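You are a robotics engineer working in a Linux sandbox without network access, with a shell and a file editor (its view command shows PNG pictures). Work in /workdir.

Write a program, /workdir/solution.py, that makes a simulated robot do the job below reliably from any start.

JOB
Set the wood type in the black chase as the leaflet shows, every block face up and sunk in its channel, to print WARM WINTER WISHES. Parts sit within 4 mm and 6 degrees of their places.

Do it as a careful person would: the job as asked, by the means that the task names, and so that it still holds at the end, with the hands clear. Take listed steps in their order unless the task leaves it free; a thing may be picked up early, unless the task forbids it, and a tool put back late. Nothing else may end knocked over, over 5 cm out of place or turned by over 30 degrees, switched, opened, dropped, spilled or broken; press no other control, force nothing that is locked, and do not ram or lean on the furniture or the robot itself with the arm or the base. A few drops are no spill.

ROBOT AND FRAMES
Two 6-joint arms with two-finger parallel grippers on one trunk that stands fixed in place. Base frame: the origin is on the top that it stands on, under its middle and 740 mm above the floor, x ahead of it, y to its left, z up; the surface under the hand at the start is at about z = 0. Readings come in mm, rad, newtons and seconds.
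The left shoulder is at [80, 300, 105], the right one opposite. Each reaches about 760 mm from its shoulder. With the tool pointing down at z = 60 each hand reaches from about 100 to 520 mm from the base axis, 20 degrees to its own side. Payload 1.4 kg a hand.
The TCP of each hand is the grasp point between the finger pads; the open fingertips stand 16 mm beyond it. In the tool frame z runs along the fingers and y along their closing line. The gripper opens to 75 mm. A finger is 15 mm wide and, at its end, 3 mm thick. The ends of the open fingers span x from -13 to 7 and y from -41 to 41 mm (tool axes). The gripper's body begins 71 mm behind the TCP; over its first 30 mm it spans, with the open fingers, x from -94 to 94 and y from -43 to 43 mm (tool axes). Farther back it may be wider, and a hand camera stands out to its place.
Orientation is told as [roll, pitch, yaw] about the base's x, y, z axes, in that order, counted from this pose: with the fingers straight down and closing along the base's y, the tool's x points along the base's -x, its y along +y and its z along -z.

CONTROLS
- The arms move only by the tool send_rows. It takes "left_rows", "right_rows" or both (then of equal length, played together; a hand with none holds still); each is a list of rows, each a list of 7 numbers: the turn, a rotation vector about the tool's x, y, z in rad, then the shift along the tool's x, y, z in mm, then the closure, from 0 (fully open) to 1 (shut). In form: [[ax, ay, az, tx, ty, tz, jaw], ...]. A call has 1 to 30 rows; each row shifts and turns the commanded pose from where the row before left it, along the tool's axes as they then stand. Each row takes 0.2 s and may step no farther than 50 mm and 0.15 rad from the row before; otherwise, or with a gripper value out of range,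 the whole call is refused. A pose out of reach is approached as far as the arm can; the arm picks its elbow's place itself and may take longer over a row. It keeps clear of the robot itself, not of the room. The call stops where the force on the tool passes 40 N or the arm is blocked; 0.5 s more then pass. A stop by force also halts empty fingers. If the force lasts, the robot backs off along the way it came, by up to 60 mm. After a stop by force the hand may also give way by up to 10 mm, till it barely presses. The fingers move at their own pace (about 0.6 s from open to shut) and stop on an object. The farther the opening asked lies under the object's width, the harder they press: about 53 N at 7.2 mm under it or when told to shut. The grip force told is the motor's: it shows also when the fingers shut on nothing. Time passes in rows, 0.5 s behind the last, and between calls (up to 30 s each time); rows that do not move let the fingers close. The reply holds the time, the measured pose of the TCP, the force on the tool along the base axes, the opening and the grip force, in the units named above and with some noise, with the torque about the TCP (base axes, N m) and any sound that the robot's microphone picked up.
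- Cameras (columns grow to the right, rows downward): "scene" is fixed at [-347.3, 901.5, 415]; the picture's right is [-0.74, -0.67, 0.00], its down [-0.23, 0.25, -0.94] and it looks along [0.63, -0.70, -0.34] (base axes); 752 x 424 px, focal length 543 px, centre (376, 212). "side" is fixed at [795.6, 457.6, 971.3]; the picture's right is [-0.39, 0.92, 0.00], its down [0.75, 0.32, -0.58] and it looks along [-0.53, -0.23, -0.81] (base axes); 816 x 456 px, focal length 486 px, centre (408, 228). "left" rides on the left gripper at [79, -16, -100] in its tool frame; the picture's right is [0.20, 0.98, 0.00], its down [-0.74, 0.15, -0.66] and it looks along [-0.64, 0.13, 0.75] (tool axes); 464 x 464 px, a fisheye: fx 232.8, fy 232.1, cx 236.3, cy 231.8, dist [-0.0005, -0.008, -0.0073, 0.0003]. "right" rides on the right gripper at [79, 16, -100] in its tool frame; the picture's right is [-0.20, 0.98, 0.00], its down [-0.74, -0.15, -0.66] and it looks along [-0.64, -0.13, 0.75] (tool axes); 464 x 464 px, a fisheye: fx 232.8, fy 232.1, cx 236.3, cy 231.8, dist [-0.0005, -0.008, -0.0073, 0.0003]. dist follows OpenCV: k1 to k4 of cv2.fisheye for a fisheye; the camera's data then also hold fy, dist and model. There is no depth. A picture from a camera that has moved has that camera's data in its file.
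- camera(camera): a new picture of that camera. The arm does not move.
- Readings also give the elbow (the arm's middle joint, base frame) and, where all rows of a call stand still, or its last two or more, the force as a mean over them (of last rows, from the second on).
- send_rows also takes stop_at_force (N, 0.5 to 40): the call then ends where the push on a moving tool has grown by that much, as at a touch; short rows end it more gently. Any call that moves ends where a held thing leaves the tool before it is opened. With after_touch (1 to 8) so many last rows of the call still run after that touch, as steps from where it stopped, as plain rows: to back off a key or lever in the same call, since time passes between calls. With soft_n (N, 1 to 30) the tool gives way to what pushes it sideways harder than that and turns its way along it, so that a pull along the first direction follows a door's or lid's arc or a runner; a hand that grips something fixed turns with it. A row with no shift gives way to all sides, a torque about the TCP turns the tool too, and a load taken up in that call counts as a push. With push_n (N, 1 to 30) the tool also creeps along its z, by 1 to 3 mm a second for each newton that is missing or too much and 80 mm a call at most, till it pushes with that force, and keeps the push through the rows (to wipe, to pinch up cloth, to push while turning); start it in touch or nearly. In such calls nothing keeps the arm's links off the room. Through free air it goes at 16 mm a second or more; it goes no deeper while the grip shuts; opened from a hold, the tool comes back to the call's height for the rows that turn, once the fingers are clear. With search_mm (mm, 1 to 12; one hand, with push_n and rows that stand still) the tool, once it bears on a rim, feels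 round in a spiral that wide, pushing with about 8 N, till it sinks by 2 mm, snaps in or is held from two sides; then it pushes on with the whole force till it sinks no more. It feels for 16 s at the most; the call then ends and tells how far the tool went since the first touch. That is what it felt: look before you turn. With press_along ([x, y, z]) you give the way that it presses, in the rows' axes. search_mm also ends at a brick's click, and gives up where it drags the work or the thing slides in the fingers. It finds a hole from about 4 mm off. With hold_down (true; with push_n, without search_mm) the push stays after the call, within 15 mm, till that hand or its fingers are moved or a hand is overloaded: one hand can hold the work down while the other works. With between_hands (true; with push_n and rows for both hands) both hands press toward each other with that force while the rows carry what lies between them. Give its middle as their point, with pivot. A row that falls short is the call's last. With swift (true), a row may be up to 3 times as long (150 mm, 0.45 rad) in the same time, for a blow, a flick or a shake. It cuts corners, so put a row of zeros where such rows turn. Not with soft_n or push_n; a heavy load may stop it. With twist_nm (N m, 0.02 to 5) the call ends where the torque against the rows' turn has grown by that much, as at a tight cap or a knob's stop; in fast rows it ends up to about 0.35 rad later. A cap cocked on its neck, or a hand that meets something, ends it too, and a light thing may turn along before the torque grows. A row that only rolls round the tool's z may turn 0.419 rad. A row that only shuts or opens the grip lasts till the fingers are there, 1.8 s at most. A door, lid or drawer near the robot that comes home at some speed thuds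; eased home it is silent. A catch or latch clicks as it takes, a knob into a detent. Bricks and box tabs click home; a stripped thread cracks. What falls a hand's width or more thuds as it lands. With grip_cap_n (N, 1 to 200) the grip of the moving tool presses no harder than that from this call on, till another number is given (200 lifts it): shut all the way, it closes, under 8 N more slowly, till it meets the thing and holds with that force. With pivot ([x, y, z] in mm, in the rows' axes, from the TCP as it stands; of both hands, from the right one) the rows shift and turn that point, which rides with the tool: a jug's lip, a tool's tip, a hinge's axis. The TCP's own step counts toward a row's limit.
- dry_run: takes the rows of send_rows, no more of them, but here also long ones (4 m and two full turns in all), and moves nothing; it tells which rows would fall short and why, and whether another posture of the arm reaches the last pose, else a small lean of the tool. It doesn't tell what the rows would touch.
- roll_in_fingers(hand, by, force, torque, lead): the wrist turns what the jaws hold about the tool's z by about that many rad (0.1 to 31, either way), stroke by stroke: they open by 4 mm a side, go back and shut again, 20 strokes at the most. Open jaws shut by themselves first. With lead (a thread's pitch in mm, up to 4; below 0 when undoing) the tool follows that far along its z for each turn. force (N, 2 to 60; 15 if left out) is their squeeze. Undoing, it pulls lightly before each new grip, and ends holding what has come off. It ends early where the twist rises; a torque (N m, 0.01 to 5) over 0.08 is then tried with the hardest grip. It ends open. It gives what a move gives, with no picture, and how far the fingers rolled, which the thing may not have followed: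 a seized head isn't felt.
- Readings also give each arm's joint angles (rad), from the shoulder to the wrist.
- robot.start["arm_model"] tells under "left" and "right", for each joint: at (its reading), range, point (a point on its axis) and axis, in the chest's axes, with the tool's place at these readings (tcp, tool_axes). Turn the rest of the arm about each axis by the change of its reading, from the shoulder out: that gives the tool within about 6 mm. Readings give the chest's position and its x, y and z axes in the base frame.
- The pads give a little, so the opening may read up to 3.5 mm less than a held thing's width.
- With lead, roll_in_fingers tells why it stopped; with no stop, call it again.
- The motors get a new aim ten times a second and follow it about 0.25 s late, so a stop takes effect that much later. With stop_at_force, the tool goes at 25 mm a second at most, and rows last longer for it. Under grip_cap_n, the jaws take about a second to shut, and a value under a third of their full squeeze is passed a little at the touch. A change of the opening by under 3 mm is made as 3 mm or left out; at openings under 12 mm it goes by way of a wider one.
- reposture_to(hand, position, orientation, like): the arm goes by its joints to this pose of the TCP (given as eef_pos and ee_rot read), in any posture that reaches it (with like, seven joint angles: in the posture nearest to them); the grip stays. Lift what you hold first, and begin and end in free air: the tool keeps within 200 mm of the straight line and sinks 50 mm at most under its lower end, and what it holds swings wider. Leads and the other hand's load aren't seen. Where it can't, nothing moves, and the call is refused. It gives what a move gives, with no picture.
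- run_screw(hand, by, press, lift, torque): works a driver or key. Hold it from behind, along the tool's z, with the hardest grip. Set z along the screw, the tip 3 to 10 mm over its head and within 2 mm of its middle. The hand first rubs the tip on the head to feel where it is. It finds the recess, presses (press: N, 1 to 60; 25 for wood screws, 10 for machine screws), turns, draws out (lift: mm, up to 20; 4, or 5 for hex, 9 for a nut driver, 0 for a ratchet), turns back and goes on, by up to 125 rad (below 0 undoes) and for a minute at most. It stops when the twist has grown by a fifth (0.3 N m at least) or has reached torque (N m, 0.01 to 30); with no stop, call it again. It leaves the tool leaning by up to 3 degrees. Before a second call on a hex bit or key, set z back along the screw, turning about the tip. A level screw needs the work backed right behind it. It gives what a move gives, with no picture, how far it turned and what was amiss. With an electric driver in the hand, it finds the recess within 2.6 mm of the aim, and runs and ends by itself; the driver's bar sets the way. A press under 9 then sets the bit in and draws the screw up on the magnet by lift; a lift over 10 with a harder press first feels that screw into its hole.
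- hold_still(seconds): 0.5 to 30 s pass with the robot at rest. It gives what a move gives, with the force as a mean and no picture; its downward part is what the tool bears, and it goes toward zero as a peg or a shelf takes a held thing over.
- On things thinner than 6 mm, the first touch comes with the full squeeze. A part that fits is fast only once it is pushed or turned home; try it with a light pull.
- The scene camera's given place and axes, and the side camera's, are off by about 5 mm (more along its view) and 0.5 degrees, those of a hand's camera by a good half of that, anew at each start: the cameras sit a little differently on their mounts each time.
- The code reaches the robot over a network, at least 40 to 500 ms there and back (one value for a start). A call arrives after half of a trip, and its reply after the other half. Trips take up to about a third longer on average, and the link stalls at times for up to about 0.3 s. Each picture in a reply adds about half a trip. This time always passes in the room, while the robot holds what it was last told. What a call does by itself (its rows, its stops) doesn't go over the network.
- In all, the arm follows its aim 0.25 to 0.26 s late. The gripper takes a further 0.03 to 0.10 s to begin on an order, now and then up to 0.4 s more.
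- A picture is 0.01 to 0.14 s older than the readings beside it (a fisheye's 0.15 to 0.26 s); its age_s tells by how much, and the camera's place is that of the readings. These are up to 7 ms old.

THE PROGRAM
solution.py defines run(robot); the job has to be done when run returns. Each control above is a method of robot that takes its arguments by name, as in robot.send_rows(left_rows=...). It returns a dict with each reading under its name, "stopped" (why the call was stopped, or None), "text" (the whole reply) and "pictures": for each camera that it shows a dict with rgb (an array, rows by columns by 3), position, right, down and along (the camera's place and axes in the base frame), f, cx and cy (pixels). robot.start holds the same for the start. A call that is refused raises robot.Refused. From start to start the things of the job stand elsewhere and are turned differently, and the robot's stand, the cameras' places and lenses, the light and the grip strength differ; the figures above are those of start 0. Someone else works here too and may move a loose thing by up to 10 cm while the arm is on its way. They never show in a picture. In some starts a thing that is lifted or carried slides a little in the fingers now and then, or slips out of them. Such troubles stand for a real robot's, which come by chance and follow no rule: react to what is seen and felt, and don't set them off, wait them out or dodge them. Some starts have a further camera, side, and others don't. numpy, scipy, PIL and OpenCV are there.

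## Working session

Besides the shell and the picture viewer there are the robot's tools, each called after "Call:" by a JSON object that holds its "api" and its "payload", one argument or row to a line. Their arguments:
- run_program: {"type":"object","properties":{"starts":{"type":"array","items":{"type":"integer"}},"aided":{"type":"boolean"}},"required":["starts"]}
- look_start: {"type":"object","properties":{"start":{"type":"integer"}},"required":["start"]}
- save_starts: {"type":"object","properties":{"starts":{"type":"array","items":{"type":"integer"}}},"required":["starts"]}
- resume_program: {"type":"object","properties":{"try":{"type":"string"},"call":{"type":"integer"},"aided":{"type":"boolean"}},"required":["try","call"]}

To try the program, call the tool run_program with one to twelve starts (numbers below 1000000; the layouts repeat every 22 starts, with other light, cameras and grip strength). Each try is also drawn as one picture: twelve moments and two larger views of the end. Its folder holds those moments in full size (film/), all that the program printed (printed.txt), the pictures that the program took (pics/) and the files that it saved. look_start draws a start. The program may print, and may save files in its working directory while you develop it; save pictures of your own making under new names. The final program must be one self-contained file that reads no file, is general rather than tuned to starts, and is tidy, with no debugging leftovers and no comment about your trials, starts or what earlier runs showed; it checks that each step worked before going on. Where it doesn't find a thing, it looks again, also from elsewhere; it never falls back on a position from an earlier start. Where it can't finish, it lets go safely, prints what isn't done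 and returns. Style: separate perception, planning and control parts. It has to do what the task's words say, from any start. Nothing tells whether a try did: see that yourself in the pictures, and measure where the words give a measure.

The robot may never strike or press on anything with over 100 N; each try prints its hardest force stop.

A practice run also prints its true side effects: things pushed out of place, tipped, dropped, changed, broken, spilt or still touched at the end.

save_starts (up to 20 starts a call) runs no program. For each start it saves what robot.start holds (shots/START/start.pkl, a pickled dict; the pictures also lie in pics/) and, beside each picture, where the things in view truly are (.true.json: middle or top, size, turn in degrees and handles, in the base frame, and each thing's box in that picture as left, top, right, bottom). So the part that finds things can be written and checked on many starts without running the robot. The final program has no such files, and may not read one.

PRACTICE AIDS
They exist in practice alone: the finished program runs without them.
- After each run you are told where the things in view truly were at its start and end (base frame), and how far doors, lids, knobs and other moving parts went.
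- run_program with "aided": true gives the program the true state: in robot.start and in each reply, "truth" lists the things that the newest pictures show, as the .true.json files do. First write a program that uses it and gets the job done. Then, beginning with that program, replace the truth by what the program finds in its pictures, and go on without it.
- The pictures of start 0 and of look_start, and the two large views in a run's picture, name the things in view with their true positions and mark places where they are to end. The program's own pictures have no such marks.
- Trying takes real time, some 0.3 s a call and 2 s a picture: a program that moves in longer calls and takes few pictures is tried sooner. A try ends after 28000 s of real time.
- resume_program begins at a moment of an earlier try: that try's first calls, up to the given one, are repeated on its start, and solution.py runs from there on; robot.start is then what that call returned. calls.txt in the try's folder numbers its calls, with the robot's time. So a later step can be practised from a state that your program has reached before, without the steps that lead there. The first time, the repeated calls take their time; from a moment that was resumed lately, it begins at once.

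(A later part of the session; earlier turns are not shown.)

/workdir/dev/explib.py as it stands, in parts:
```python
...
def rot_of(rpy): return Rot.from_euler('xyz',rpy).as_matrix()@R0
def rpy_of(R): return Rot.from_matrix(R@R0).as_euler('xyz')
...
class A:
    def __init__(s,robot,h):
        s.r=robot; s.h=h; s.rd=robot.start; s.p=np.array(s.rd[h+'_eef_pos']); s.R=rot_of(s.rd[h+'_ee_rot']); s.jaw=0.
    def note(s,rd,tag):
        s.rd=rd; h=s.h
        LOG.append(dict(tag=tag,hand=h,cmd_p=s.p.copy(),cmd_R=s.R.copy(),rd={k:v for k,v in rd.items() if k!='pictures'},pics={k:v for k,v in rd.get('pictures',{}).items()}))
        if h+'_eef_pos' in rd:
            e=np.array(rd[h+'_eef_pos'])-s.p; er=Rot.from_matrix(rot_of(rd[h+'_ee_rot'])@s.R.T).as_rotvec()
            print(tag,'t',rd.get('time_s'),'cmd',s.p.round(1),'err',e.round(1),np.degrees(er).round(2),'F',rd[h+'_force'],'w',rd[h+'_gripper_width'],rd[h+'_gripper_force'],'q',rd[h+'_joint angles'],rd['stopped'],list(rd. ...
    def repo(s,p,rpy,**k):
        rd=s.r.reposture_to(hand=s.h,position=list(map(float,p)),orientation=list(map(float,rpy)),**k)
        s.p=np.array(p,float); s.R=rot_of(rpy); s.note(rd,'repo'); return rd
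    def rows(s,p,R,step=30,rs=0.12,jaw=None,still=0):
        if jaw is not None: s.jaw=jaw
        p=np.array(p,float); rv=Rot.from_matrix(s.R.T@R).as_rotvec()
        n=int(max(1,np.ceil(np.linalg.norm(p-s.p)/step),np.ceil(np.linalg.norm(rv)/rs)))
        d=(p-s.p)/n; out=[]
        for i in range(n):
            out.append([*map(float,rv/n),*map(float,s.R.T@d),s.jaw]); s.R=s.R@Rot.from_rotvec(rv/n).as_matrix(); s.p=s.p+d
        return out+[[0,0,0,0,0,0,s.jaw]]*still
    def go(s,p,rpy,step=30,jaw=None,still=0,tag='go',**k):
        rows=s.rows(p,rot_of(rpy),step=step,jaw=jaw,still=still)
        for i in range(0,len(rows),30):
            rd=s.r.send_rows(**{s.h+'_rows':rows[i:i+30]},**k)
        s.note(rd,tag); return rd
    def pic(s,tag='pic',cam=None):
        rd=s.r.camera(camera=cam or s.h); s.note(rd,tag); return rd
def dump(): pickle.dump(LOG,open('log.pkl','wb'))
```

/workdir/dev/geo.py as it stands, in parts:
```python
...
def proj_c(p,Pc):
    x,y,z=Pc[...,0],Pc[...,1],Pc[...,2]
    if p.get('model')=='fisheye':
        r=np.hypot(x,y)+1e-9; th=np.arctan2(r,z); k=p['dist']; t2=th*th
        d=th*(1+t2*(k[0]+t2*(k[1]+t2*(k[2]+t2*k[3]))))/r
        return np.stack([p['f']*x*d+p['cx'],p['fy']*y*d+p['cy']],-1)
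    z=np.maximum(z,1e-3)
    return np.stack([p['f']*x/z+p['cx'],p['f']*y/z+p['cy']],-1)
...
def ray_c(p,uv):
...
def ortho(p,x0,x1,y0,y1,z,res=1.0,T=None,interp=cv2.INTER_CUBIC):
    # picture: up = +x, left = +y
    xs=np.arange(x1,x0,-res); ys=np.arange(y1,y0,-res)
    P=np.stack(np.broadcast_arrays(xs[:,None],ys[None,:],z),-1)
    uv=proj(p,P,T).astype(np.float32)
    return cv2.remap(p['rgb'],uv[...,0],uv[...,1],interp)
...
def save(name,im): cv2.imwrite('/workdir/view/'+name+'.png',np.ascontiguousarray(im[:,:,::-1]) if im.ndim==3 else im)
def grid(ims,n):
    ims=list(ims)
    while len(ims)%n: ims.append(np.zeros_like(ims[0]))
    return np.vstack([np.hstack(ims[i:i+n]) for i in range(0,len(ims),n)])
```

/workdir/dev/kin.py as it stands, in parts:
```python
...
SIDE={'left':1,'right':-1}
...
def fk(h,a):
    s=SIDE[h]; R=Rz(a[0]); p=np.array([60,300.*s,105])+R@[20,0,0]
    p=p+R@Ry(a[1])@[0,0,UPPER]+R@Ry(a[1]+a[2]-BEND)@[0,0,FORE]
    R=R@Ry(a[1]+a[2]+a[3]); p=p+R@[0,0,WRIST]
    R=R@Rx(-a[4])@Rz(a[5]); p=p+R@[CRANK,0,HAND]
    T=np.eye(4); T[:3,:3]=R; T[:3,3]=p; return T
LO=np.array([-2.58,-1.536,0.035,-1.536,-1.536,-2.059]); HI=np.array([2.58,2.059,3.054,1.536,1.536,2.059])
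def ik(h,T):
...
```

```bash
cd /workdir; cat dev/explib.py > solution.py; cat >> solution.py <<'E'
def run(robot):
    a=A(robot,'right')
    try:
        t=time.time()
        rd=a.repo([300,-300,150],[0,0,0]); print(rd['text'], time.time()-t)
        t=time.time(); rd=a.pic(); print(time.time()-t)
        t=time.time(); rd=a.go([330,-190,160],[0,0,0]); print(rd['text'], time.time()-t)
        a.pic()
        a.go([380,-190,90],[0,0.2,0]); a.pic()
        a.go([400,-100,130],[0,-0.3,0]); a.pic()
        a.go([440,-200,100],[0,-0.5,0]); a.pic()
        a.go([450,-310,90],[0,-0.6,0]); a.pic()
        a.go([470,-330,70],[0,-0.6,0]); a.pic()
        a.go([470,-210,70],[0,-0.6,0]); a.pic()
        a.go([470,-90,70],[0,-0.6,0]); a.pic()
        a.go([490,-190,230],[0,-0.6,0]); a.pic()
        a.go([490,-80,230],[0,-0.6,0]); a.pic()
        a.go([490,-300,230],[0,-0.6,0]); a.pic()
        a.go([340,-190,120],[0,0,0]); a.pic()
        a.go([340,-190,60],[0,0,1.57]); a.pic()
        a.go([340,-190,60],[0,0,1.57],jaw=1.0,still=4); a.pic()
        a.go([340,-190,60],[0,0,1.57],jaw=0.5,still=4); a.pic()
        a.go([340,-190,120],[0,0,0]); a.pic(cam='side'); a.pic(cam='scene')
    finally: dump()
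E
```

```text
(no output)
```

Call:
{"api": "run_program", "payload": {
  "starts": [3],
  "aided": true
}}

```text
start 3: the program ran to its end; ended at 37 s after 35 calls; force stops 0; side effects: none; picture: runs/004_start3/film.png
truly, at the start (base frame, mm): diamond border block middle [408.0, 126.0, 12.0], turned -4.0 degrees; diamond border block middle [520.0, -508.0, 12.0], turned 105.0 degrees; star block middle [67.0, -443.0, 12.0], turned 20.0 degrees; letter w block middle [272.0, -385.0, 12.0], turned 116.0 degrees; letter a block middle [164.0, -376.0, 12.0], turned 120.0 degrees; letter r block middle [157.0, -120.0, 12.0], turned -126.0 degrees; letter m block middle [219.0, 67.0, 12.0], turned 127.0 degrees; star block middle [332.0, -517.0, 12.0], turned -122.0 degrees; letter w block middle [186.0, 145.0, 12.0], turned 5.0 degrees; letter i block middle [351.0, -361.0, 12.0], turned 115.0 degrees; letter n block middle [143.0, -267.0, 12.0], turned 163.0 degrees; letter t block middle [303.0, -450.0, 12.0], turned -125.0 degrees; letter e block middle [195.0, 219.0, 12.0], turned -81.0 degrees; letter r block middle [223.0, -15.0, 12.0], turned -70.0 degrees; letter w block middle [461.0, 29.0, 12.0], turned -175.0 degrees; letter i block middle [85.0, -70.0, 12.0], turned 170.0 degrees
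truly, at the end (base frame, mm): diamond border block middle [408.0, 126.0, 12.0], turned -4.0 degrees; diamond border block middle [520.0, -508.0, 12.0], turned 105.0 degrees; star block middle [67.0, -443.0, 12.0], turned 20.0 degrees; letter w block middle [272.0, -385.0, 12.0], turned 116.0 degrees; letter a block middle [164.0, -376.0, 12.0], turned 120.0 degrees; letter r block middle [157.0, -120.0, 12.0], turned -126.0 degrees; letter m block middle [219.0, 67.0, 12.0], turned 127.0 degrees; star block middle [332.0, -517.0, 12.0], turned -122.0 degrees; letter w block middle [186.0, 145.0, 12.0], turned 5.0 degrees; letter i block middle [351.0, -361.0, 12.0], turned 115.0 degrees; letter n block middle [143.0, -267.0, 12.0], turned 163.0 degrees; letter t block middle [303.0, -450.0, 12.0], turned -125.0 degrees; letter e block middle [195.0, 219.0, 12.0], turned -81.0 degrees; letter r block middle [223.0, -15.0, 12.0], turned -70.0 degrees; letter w block middle [461.0, 29.0, 12.0], turned -175.0 degrees; letter i block middle [85.0, -70.0, 12.0], turned 170.0 degrees
 0.0], [0.0, 1.0, 0.0], [0.0, 0.0, 1.0]] 0.8256378173828125
go t 4.6 cmd [ 380. -190.   90.] err [-0.2  0.2  1.1] [-0.51 -0.74 -0.13] F [-10.6, -1.6, -2.7] w 75.0 0.0 q [0.276, 0.607, 0.0, 1.215, 1.501, 1.527, 0.274] None []
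go t 6.5 cmd [ 400. -100.  130.] err [-0.7 -0.4 -4.4] [-0.11  1.15  0.25] F [4.5, 2.2, 0.7] w 75.0 0.1 q [0.538, 0.394, 0.0, 1.335, 1.171, 1.712, 0.515] None []
go t 8.3 cmd [ 440. -200.  100.] err [ 0.3 -0.1 -4.3] [-0.55  0.86 -0.41] F [6.1, 2.8, 1.6] w 75.0 0.0 q [0.29, 0.204, 0.0, 1.744, 0.728, 1.714, 0.258] None []
go t 10.1 cmd [ 450. -310.   90.] err [ 1.   0.3 -1.5] [-0.19  0.97 -0.64] F [7.3, 1.1, 1.0] w 75.0 0.0 q [-0.026, 0.112, 0.0, 1.916, 0.532, 1.566, -0.014] None []
go t 11.5 cmd [ 470. -330.   70.] err [-5.3 -0.1  0.2] [-0.14  0.86 -0.61] F [-7.6, 1.0, -1.2] w 75.0 0.0 q [-0.082, 0.182, 0.0, 1.909, 0.466, 1.532, -0.063] None []
go t 13.3 cmd [ 470. -210.   70.] err [-0.2 -1.2  2. ] [ 0.52 -0.34  0.53] F [-5.3, -2.0, -1.2] w 75.0 0.0 q [0.243, 0.22, 0.0, 1.862, 0.464, 1.696, 0.197] None []
go t 15.0 cmd [470. -90.  70.] err [-0.5 -0.6  1.6] [ 0.57 -0.11  0.39] F [-5.9, -4.2, -1.6] w 75.0 0.0 q [0.532, 0.401, 0.0, 1.614, 0.586, 1.85, 0.45] None []
go t 17.4 cmd [ 490. -190.  230.] err [ 0.1 -0.1  3.1] [-0.   -0.63 -0.57] F [-8.5, -1.2, -6.8] w 75.0 0.0 q [0.288, 0.374, 0.0, 1.007, 1.171, 1.74, 0.246] None []
go t 19.2 cmd [490. -80. 230.] err [-0.8  0.2  4.3] [ 0.76 -0.29  0.4 ] F [-6.5, -5.5, -6.0] w 75.0 0.0 q [0.531, 0.702, 0.0, 0.461, 1.435, 1.85, 0.449] None []
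go t 21.8 cmd [ 490. -300.  230.] err [ 1.5  2.5 -5.1] [-0.19  1.2  -0.64] F [9.8, 2.0, 7.2] w 75.0 0.2 q [0.009, 0.319, 0.0, 1.107, 1.136, 1.585, 0.016] None []
go t 24.4 cmd [ 340. -190.  120.] err [ 5.1 -1.5  3. ] [-0.11 -1.49  0.4 ] F [2.1, 0.6, 2.1] w 75.0 0.1 q [0.325, 0.262, 0.0, 1.532, 1.323, 1.58, 0.318] None []
go t 28.1 cmd [ 340. -190.   60.] err [-0.5 -1.6 -1.4] [-0.8   0.69 -0.69] F [0.8, 0.2, 0.9] w 75.0 0.1 q [0.501, 0.225, 0.0, 1.843, 1.091, 1.576, -1.058] None []
go t 30.5 cmd [ 340. -190.   60.] err [-0.3 -1.2 -1.4] [-0.68  0.58 -0.46] F [3.3, 1.3, -0.3] w 0.0 42.2 q [0.503, 0.225, 0.0, 1.843, 1.089, 1.576, -1.059] None []
go t 32.7 cmd [ 340. -190.   60.] err [-0.3 -1.2 -1.4] [-0.68  0.58 -0.46] F [3.2, 0.8, 0.5] w 38.1 0.0 q [0.503, 0.225, 0.0, 1.843, 1.089, 1.576, -1.059] None []
go t 36.5 cmd [ 340. -190.  120.] err [-0.1  0.9 -3.3] [-0.29  0.06  0.8 ] F [3.9, 2.0, 0.2] w 38.1 0.0 q [0.333, 0.274, 0.0, 1.546, 1.325, 1.576, 0.319] None []
```

```bash
cd /workdir; ls runs/004_start3 runs/004_start3/pics | head -80; head -c 3500 runs/004_start3/printed.txt; head -8 runs/004_start3/calls.txt | cut -c1-300; cd dev; python3 - <<'E'
from geo import *
L=pickle.load(open('/workdir/runs/004_start3/log.pkl','rb'))
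P=[l['pics']['right']['rgb'] for l in L if 'right' in l['pics']]
save('a',grid(P[:12],4)); save('b',grid(P[12:],3))
print(L[1]['rd'].keys())
E
```

```text
runs/004_start3:
calls.txt
film
film.png
log.pkl
pics
printed.txt
solution.py

runs/004_start3/pics:
000_left.json
000_left.png
000_right.json
000_right.png
000_scene.json
000_scene.png
000_side.json
000_side.png
002_right.json
002_right.png
004_right.json
004_right.png
006_right.json
006_right.png
009_right.json
009_right.png
011_right.json
011_right.png
013_right.json
013_right.png
015_right.json
015_right.png
018_right.json
018_right.png
020_right.json
020_right.png
023_right.json
023_right.png
025_right.json
025_right.png
027_right.json
027_right.png
030_right.json
030_right.png
032_right.json
032_right.png
035_right.json
035_right.png
037_right.json
037_right.png
040_side.json
040_side.png
041_scene.json
041_scene.png
repo t 1.3 cmd [ 300. -300.  150.] err [ 1.4  0.3 -5.4] [0.4  0.69 0.11] F [3.0, -0.8, -0.6] w 75.0 0.0 q [-0.003, 0.063, 0.0, 1.686, 1.405, 1.564, -0.005] None []
time_s: 1.3
left_eef_pos: [398.9, 293.8, 113.9]
left_ee_rot: [-0.014, 0.004, 0.0]
left_force: [0.7, -0.3, 0.3]
left_ft_torque: [0.01, 0.02, -0.02]
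left_gripper_width: 75.0
left_gripper_force: 0.0
left_joint angles: [0.009, 0.438, 0.0, 1.333, 1.374, 1.557, 0.01]
left_elbow: [192.0, 299.1, 344.1]
right_eef_pos: [301.4, -299.7, 144.6]
right_ee_rot: [0.007, 0.012, 0.002]
right_force: [3.0, -0.8, -0.6]
right_ft_torque: [0.07, -0.09, 0.06]
right_gripper_width: 75.0
right_gripper_force: 0.0
right_joint angles: [-0.003, 0.063, 0.0, 1.686, 1.405, 1.564, -0.005]
right_elbow: [96.9, -300.0, 369.1]
chest position: [0.1, 0.0, 104.9]
chest axes: [[1.0, 0.0, 0.0], [0.0, 1.0, 0.0], [0.0, 0.0, 1.0]] 0.6993374824523926
0.6003835201263428
go t 3.0 cmd [ 330. -190.  160.] err [-1.1  0.9 -0.5] [ 0.8  -0.51  0.23] F [-4.3, -2.5, -4.2] w 75.0 0.0 q [0.335, 0.229, 0.0, 1.431, 1.47, 1.56, 0.333] None []
time_s: 3.0
left_eef_pos: [398.9, 293.6, 113.9]
left_ee_rot: [-0.014, 0.005, 0.0]
left_force: [-0.9, 0.4, 0.2]
left_ft_torque: [-0.01, -0.01, -0.01]
left_gripper_width: 75.0
left_gripper_force: 0.0
left_joint angles: [0.01, 0.438, 0.0, 1.333, 1.374, 1.557, 0.01]
left_elbow: [192.0, 299.1, 344.1]
right_eef_pos: [328.9, -189.1, 159.5]
right_ee_rot: [0.014, -0.009, 0.004]
right_force: [-4.3, -2.5, -4.2]
right_ft_torque: [0.07, -0.03, 0.04]
right_gripper_width: 75.0
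right_gripper_force: 0.0
right_joint angles: [0.335, 0.229, 0.0, 1.431, 1.47, 1.56, 0.333]
right_elbow: [134.8, -273.9, 362.0]
right joints allow a turn about the tool's z of: [1.745, -2.443]
chest position: [0.1, 0.0, 104.9]
chest axes: [[1.0, 0.0, 0.0], [0.0, 1.0, 0.0], [0.0, 0.0, 1.0]] 0.8256378173828125
go t 4.6 cmd [ 380. -190.   90.] err [-0.2  0.2  1.1] [-0.51 -0.74 -0.13] F [-10.6, -1.6, -2.7] w 75.0 0.0 q [0.276, 0.607, 0.0, 1.215, 1.501, 1.527, 0.274] None []
go t 6.5 cmd [ 400. -100.  130.] err [-0.7 -0.4 -4.4] [-0.11  1.15  0.25] F [4.5, 2.2, 0.7] w 75.0 0.1 q [0.538, 0.394, 0.0, 1.335, 1.171, 1.712, 0.515] None []
go t 8.3 cmd [ 440. -200.  100.] err [ 0.3 -0.1 -4.3] [-0.55  0.86 -0.41] F [6.1, 2.8, 1.6] w 75.0 0.0 q [0.29, 0.204, 0.0, 1.744, 0.728, 1.714, 0.258] None []
go t 10.1 cmd [ 450. -310.   90.] err [ 1.   0.3 -1.5] [-0.19  0.97 -0.64] F [7.3, 1.1, 1.0] w 75.0 0.0 q [-0.026, 0.112, 0.0, 1.916, 0.532, 1.566, -0.014] None []
go t 11.5 cmd [ 470. -330.   70.] err [-5.3 -0.1  0.2] [-0.14  0.86 -0.61] F [-7.6, 1.0, -1.2] w 75.0 0.0 q [-0.082, 0.182, 0.0, 1.909, 0.466, 1.532, -0.063] None []
go t 13.3 cmd [ 470. -210.   70.] err [-0.2 -1.2  2. ] [ 0.52 -0.34  0.53] F [-5.3, -2.0, -1.2] w 75.0 0.0 q [0.243, 0.22, 0.0, 1.862, 0.464, 1.696, 0.197] None []
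go t 15.0 cmd [470. -90.  70.] err [-0.5 -0.6  1.6] [ 0.57 -0.11  0.39] F [-5.9, -4.2, -1.6] w 75.0 0.0 q [0.532, 0.401, 0.0, 1.614, 0.586, 1.85, 0.45] None []
go t 17.4 cmd [ 490. -190.  230.] err [ 0.1 -0.1  3.1] [-0.   -0.63 -0.57] F [-8.5, -1.2, -6.8] w 75.0 0.0 q [0.288, 0.374, 0.0, 1.007, 1.171, 1.74, 0.246] None []
go t 19.2 cmd [490. -80. 230.] err [-0.8  0.2  4.3] [ 0.76 -0.29  0.4 ] F [-6.5, -5.5, -6.0] w 75.0 0.0 q [0.531, 0.702, 0.0, 0.461, 1.435, 1.85, 0.449] None []
go t 21.8 cmd [ 490. -300.  230.] err [ 1.5  2.5 -5.1] [-0.19  1.2  -0.64] F [9.8, 2.0, 7.2] w 75.0 0.2 q [0.009, 0.319, 0.0, 1.107, 1.136, 1.585, 0.016] None []
go t 24.4 cmd [ 340. -190.  120.] err [ 51 1.3 s reposture_to
2 1.5 s camera
3 3.0 s send_rows
4 3.2 s camera
5 4.6 s send_rows
6 4.8 s camera
7 6.5 s send_rows
8 6.8 s camera
dict_keys(['stopped', 'text', 'taken', 'truth'])
```

View /workdir/view/a.png

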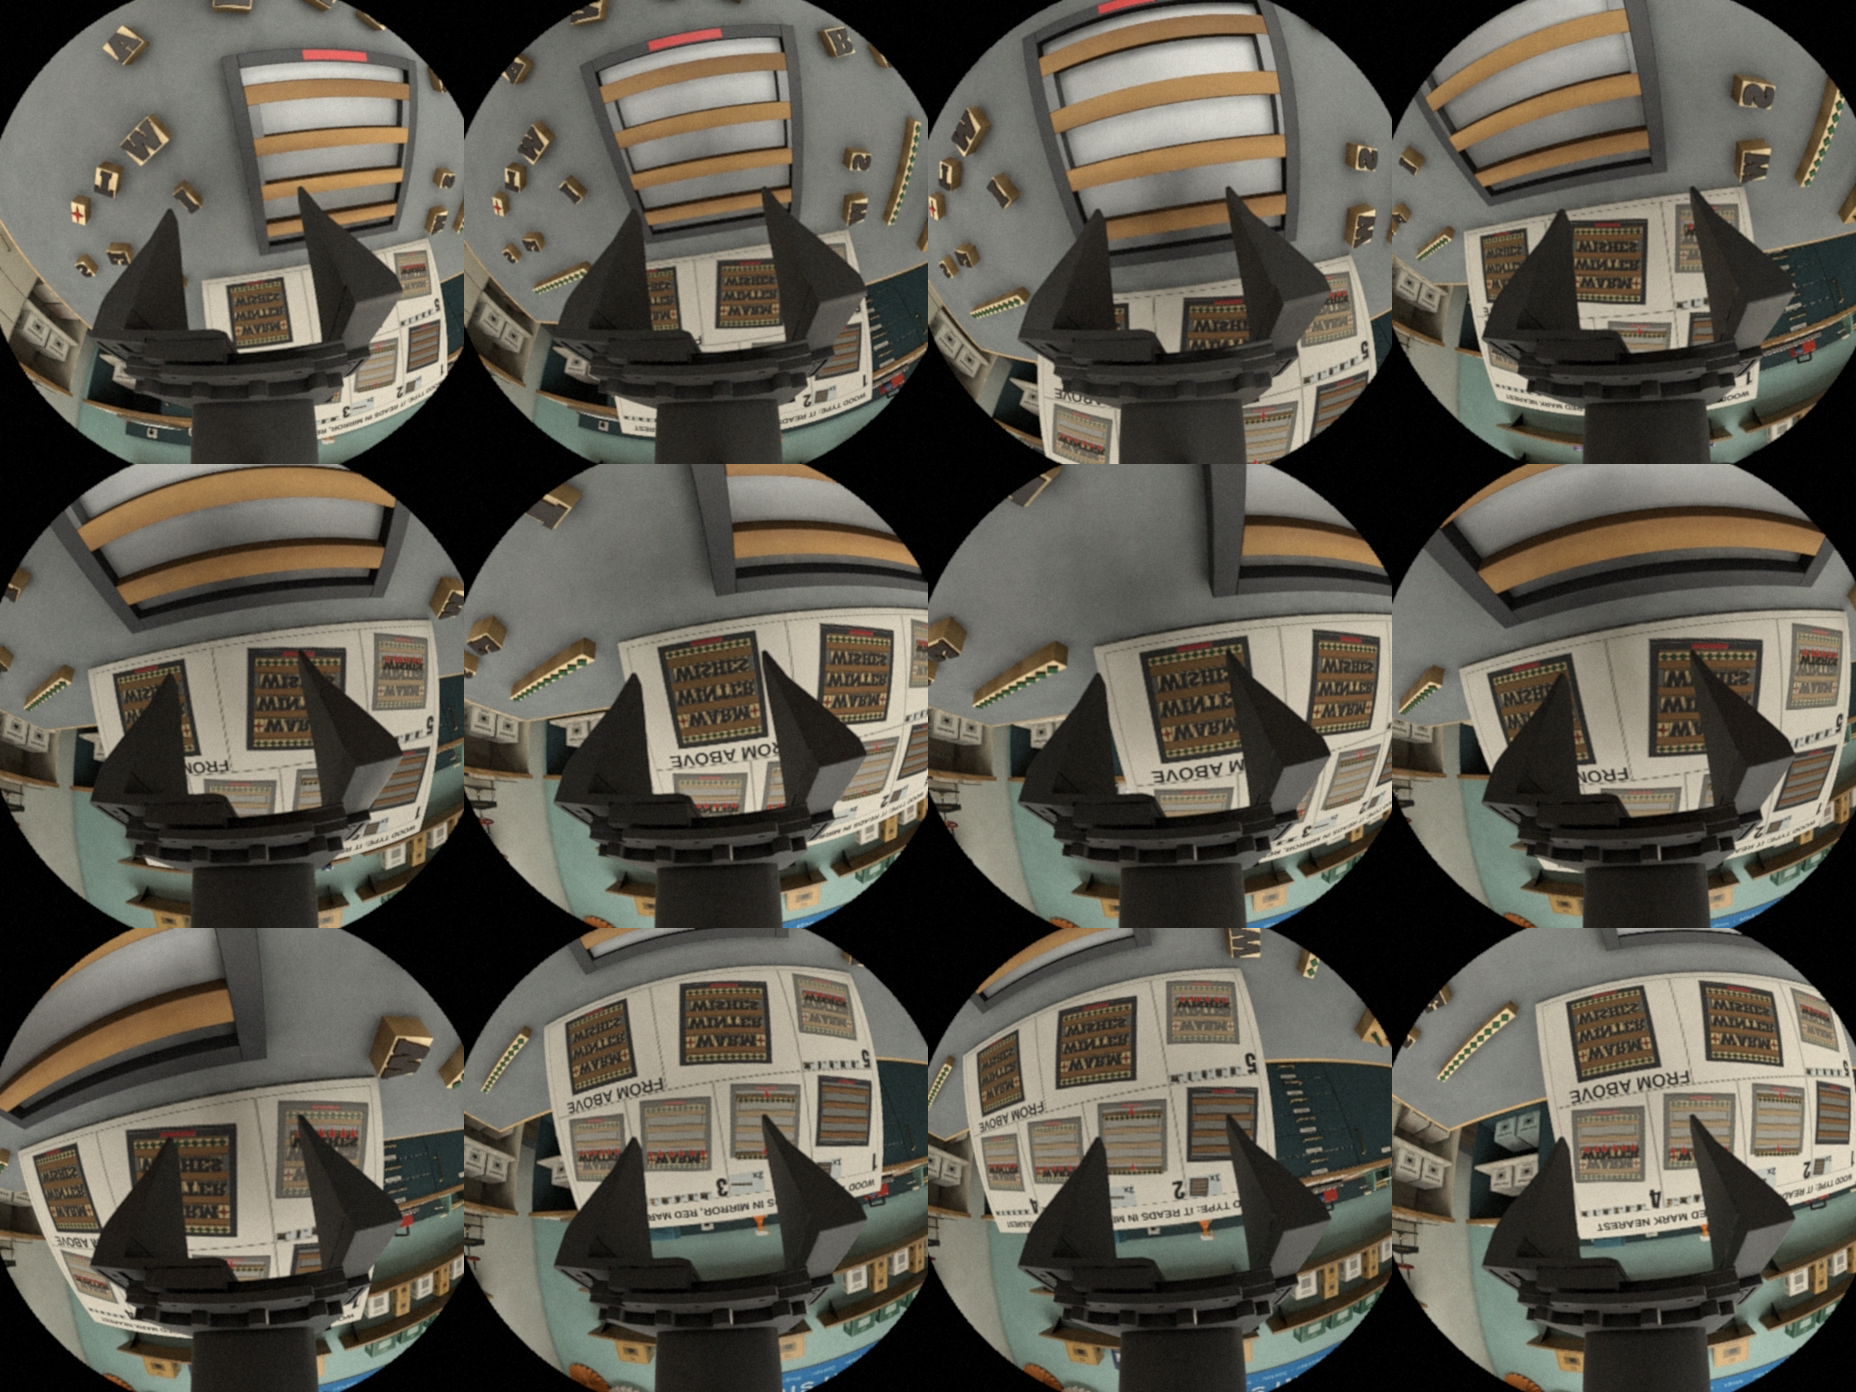

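View /workdir/runs/004_start3/film.png

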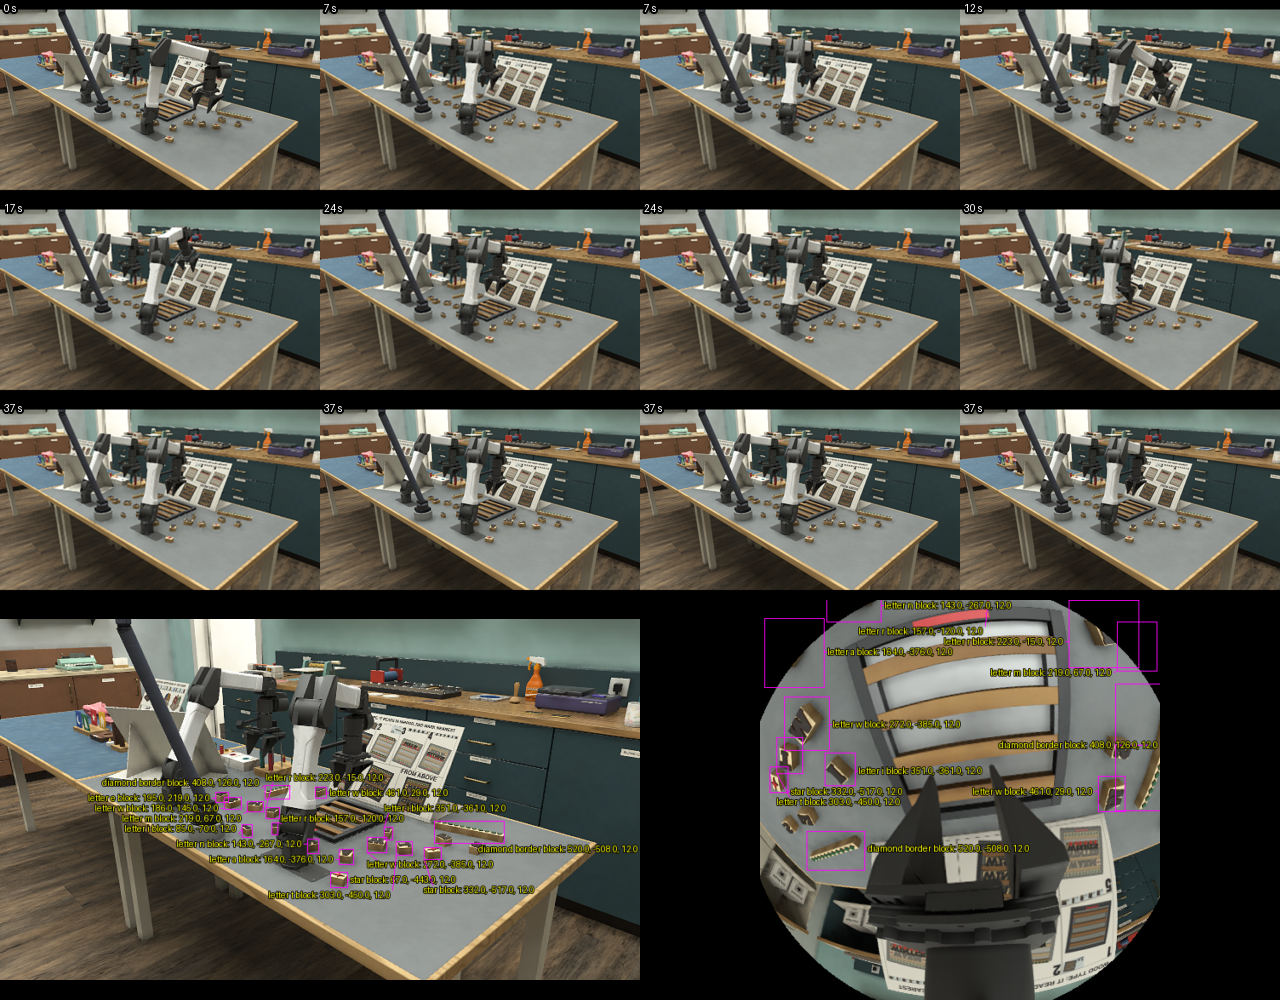

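```bash
cd /workdir/dev; python3 - <<'E'
from geo import *
L=pickle.load(open('/workdir/runs/004_start3/log.pkl','rb'))
P=[l['pics']['right'] for l in L if 'right' in l['pics']]
print(L[1]['rd']['taken'], L[1]['rd']['text'][:300])
def rect(p,uv4,W,H,m=30):
    r=ray_c(p,np.array(uv4,float)); n=r[:,:2]/r[:,2:]
    Hm=cv2.getPerspectiveTransform(np.float32([[m,m],[m+W,m],[m+W,m+H],[m,m+H]]),np.float32(n))
    g=np.stack(np.meshgrid(np.arange(W+2*m),np.arange(H+2*m)),-1).astype(float)
    q=np.concatenate([g,np.ones_like(g[...,:1])],-1)@Hm.T
    q=q/q[...,2:]
    uv=proj_c(p,q).astype(np.float32)
    return cv2.remap(p['rgb'],uv[...,0],uv[...,1],cv2.INTER_LANCZOS4)
a=rect(P[5],[(766-464,735-464),(676-464,749-464),(658-464,647-464),(755-464,631-464)],660,750)
b=rect(P[6],[(1257-928,750-464),(1162-928,765-464),(1140-928,653-464),(1246-928,636-464)],660,750)
im=np.hstack([a,b]); im=(255*(im/255.)**0.7).astype(np.uint8)
save('a',im)
save('b',grid([cv2.resize(p['rgb'],None,fx=1.4,fy=1.4,interpolation=cv2.INTER_CUBIC) for p in P[13:16]],3))
E
```

```text
 taken
```

View /workdir/view/a.png

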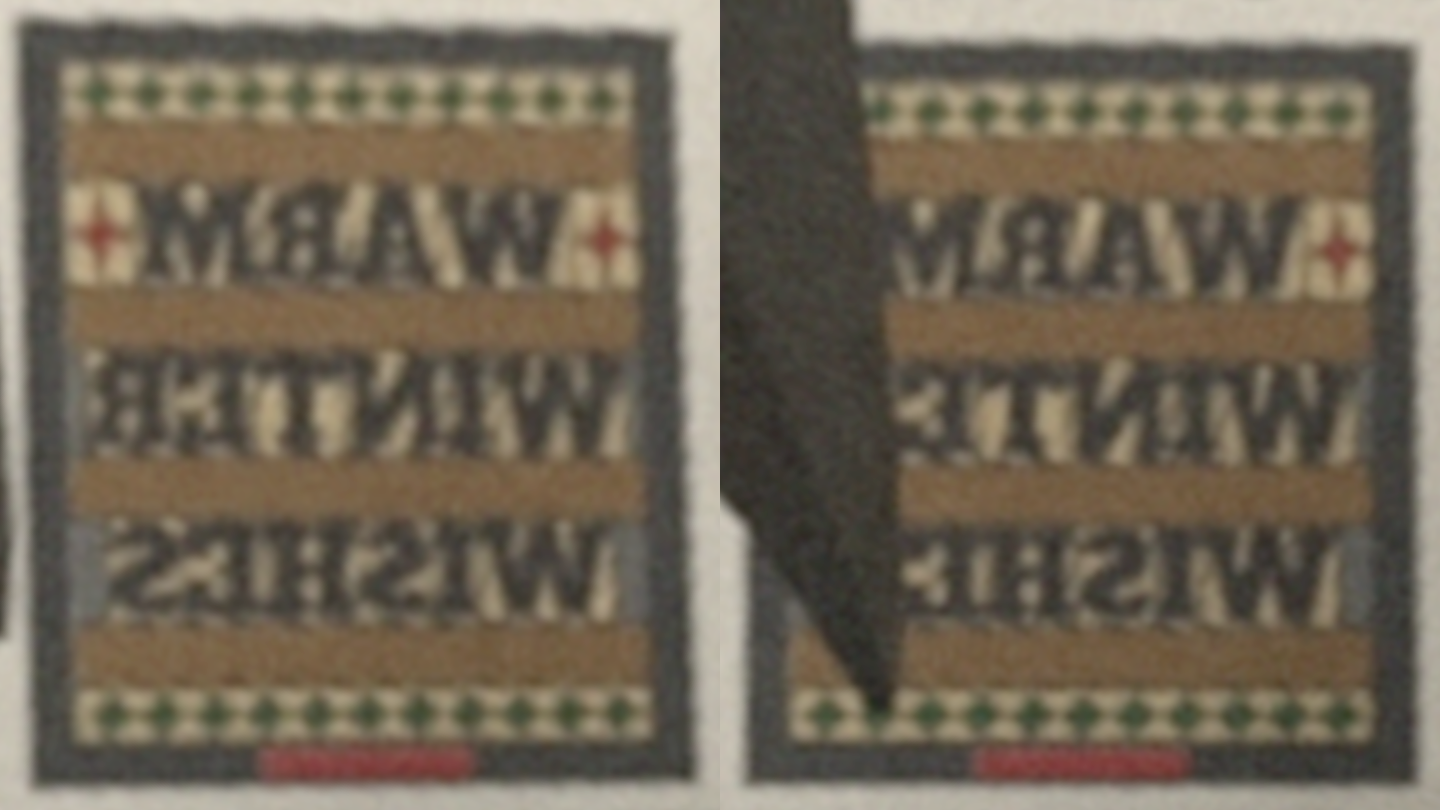

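View /workdir/view/b.png

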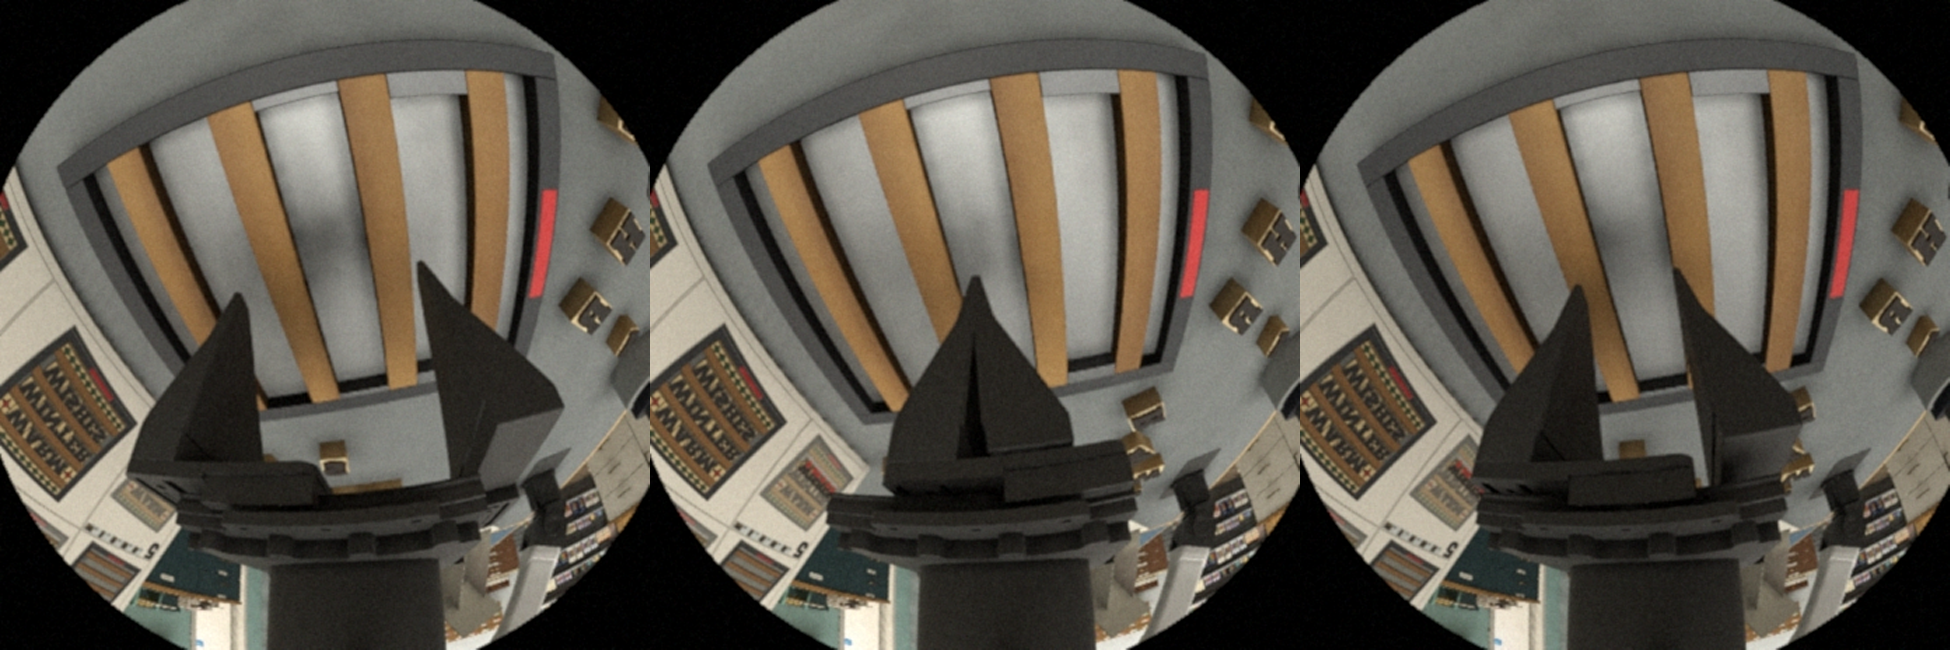

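```bash
cd /workdir; python3 - <<'E'
s=open('dev/explib.py').read()
s=s.replace("print(tag,'t'","out(tag,'t'").replace("LOG=[]","LOG=[]\n_F=open('out.txt','w')\ndef out(*a): print(*a,file=_F,flush=True)")
s=s.replace("LOG.append(dict(tag=tag,hand=h,","LOG.append(dict(tag=tag,hand=h,last=s.last,").replace("s.rd=rd; h=s.h","s.rd=rd; h=s.h\n        if h+'_eef_pos' in rd: s.last={k:v for k,v in rd.items() if k not in('pictures','truth','text')}").replace("s.jaw=0.\n","s.jaw=0.; s.last=None\n")
open('dev/explib.py','w').write(s)
E
cat dev/explib.py dev/kin.py > solution.py; cat >> solution.py <<'E'
def ok(h,p,rpy):
    T=np.eye(4);T[:3,:3]=rot_of(rpy);T[:3,3]=p; a=ik(h,T)
    return a is not None and (a>LO+0.05).all() and (a<HI-0.05).all()
def run(robot):
    arms={h:A(robot,h) for h in('left','right')}
    rng=np.random.default_rng(0)
    cy=20
    try:
        for h,a in arms.items(): a.repo([250,SIDE[h]*330,140],[0,0,0])
        for h,a in arms.items():
            s=SIDE[h]; n=0
            while n<40:
                yaw=rng.uniform(-2.6,2.6); p=np.array([rng.uniform(220,420),cy+rng.uniform(-110,110),rng.uniform(50,160)])
                rpy=[rng.normal()*0.1,rng.normal()*0.15,yaw]
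                if not ok(h,p,rpy): continue
                # go by way of joint interpolation
                T0=np.eye(4);T0[:3,:3]=a.R;T0[:3,3]=a.p; T1=np.eye(4);T1[:3,:3]=rot_of(rpy);T1[:3,3]=p
                q0,q1=ik(h,T0),ik(h,T1); rows=[]
                m=int(np.abs(q1-q0).max()/0.3)+1
                for k in range(1,m+1):
                    T=fk(h,q0+(q1-q0)*k/m); T[2,3]=a.p[2]+(p[2]-a.p[2])/(m-k+1)
                    rows+=a.rows(T[:3,3],T[:3,:3],step=40,rs=0.14)
                rows+=[[0]*6+[a.jaw]]
                for i in range(0,len(rows),30): rd=robot.send_rows(**{h+'_rows':rows[i:i+30]})
                a.note(rd,'go'); a.pic(); n+=1
            a.go([300,cy,140],rpy_of(a.R)*[0,0,0.5])
            a.go([250,s*330,140],[0,0,0])
        L,R=arms['left'],arms['right']
        R.go([260,-60,70],[0,0,0],jaw=0.5); L.go([290,90,90],[0,0,-0.8]); L.go([290,70,80],[0,0,-1.57]); L.pic('finger')
        R.go([260,-60,70],[0,0,0],jaw=1,still=4); L.pic('finger')
        L.go([280,60,110],[0.0,-0.5,-1.57]); L.pic('finger')
        R.go([260,-80,70],[0,0,1.0],jaw=0.5,still=4); L.pic('finger')
        R.go([260,-80,70],[0,0,1.57],jaw=0.5,still=4); L.pic('finger')
    finally: dump()
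E
```

```text
(no output)
```

Call:
{"api": "run_program", "payload": {
  "starts": [12],
  "aided": true
}}

```text
start 12: the program ran to its end; ended at 354 s after 182 calls; force stops 0; side effects: none; picture: runs/005_start12/film.png
truly, at the start (base frame, mm): diamond border block middle [438.0, 278.0, 12.0], turned -90.0 degrees; diamond border block middle [523.0, -298.0, 12.0], turned 139.0 degrees; star block middle [444.0, -405.0, 12.0], turned -120.0 degrees; letter w block middle [297.0, -332.0, 12.0], turned 1.0 degrees; letter a block middle [229.0, -202.0, 12.0], turned -134.0 degrees; letter r block middle [609.0, 291.0, 12.0], turned 86.0 degrees; letter m block middle [169.0, 40.0, 12.0], turned -86.0 degrees; star block middle [100.0, -68.0, 12.0], turned 110.0 degrees; letter w block middle [372.0, 424.0, 12.0], turned 36.0 degrees; letter i block middle [356.0, -176.0, 12.0], turned 134.0 degrees; letter n block middle [105.0, 9.0, 12.0], turned 76.0 degrees; letter t block middle [167.0, -88.0, 12.0], turned -97.0 degrees; letter e block middle [320.0, 171.0, 12.0], turned 79.0 degrees; letter r block middle [155.0, 225.0, 12.0], turned 133.0 degrees; letter w block middle [217.0, 334.0, 12.0], turned 98.0 degrees; letter i block middle [220.0, 178.0, 12.0], turned 24.0 degrees
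truly, at the end (base frame, mm): diamond border block middle [438.0, 278.0, 12.0], turned -90.0 degrees; diamond border block middle [523.0, -298.0, 12.0], turned 139.0 degrees; star block middle [444.0, -405.0, 12.0], turned -120.0 degrees; letter w block middle [297.0, -332.0, 12.0], turned 1.0 degrees; letter a block middle [229.0, -202.0, 12.0], turned -134.0 degrees; letter r block middle [609.0, 291.0, 12.0], turned 86.0 degrees; letter m block middle [169.0, 40.0, 12.0], turned -86.0 degrees; star block middle [100.0, -68.0, 12.0], turned 110.0 degrees; letter w block middle [372.0, 424.0, 12.0], turned 36.0 degrees; letter i block middle [356.0, -176.0, 12.0], turned 134.0 degrees; letter n block middle [105.0, 9.0, 12.0], turned 76.0 degrees; letter t block middle [167.0, -88.0, 12.0], turned -97.0 degrees; letter e block middle [320.0, 171.0, 12.0], turned 79.0 degrees; letter r block middle [155.0, 225.0, 12.0], turned 133.0 degrees; letter w block middle [217.0, 334.0, 12.0], turned 98.0 degrees; letter i block middle [220.0, 178.0, 12.0], turned 24.0 degrees
```

```bash
cd /workdir/dev; python3 - <<'E'
from geo import *
L=pickle.load(open('/workdir/runs/005_start12/log.pkl','rb'))
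P=[list(l['pics'].values())[0] for l in L if l['pics']]
F=P[-5:]
save('a',grid([(255*(cv2.resize(p['rgb'][40:340,90:390],None,fx=2,fy=2,interpolation=cv2.INTER_CUBIC)/255.)**0.6).astype(np.uint8) for p in F],3))
save('b',grid([ortho(p,150,520,-170,210,14,res=1) for p in P[0:80:7]],4))
E
```

```text
(no output)
```

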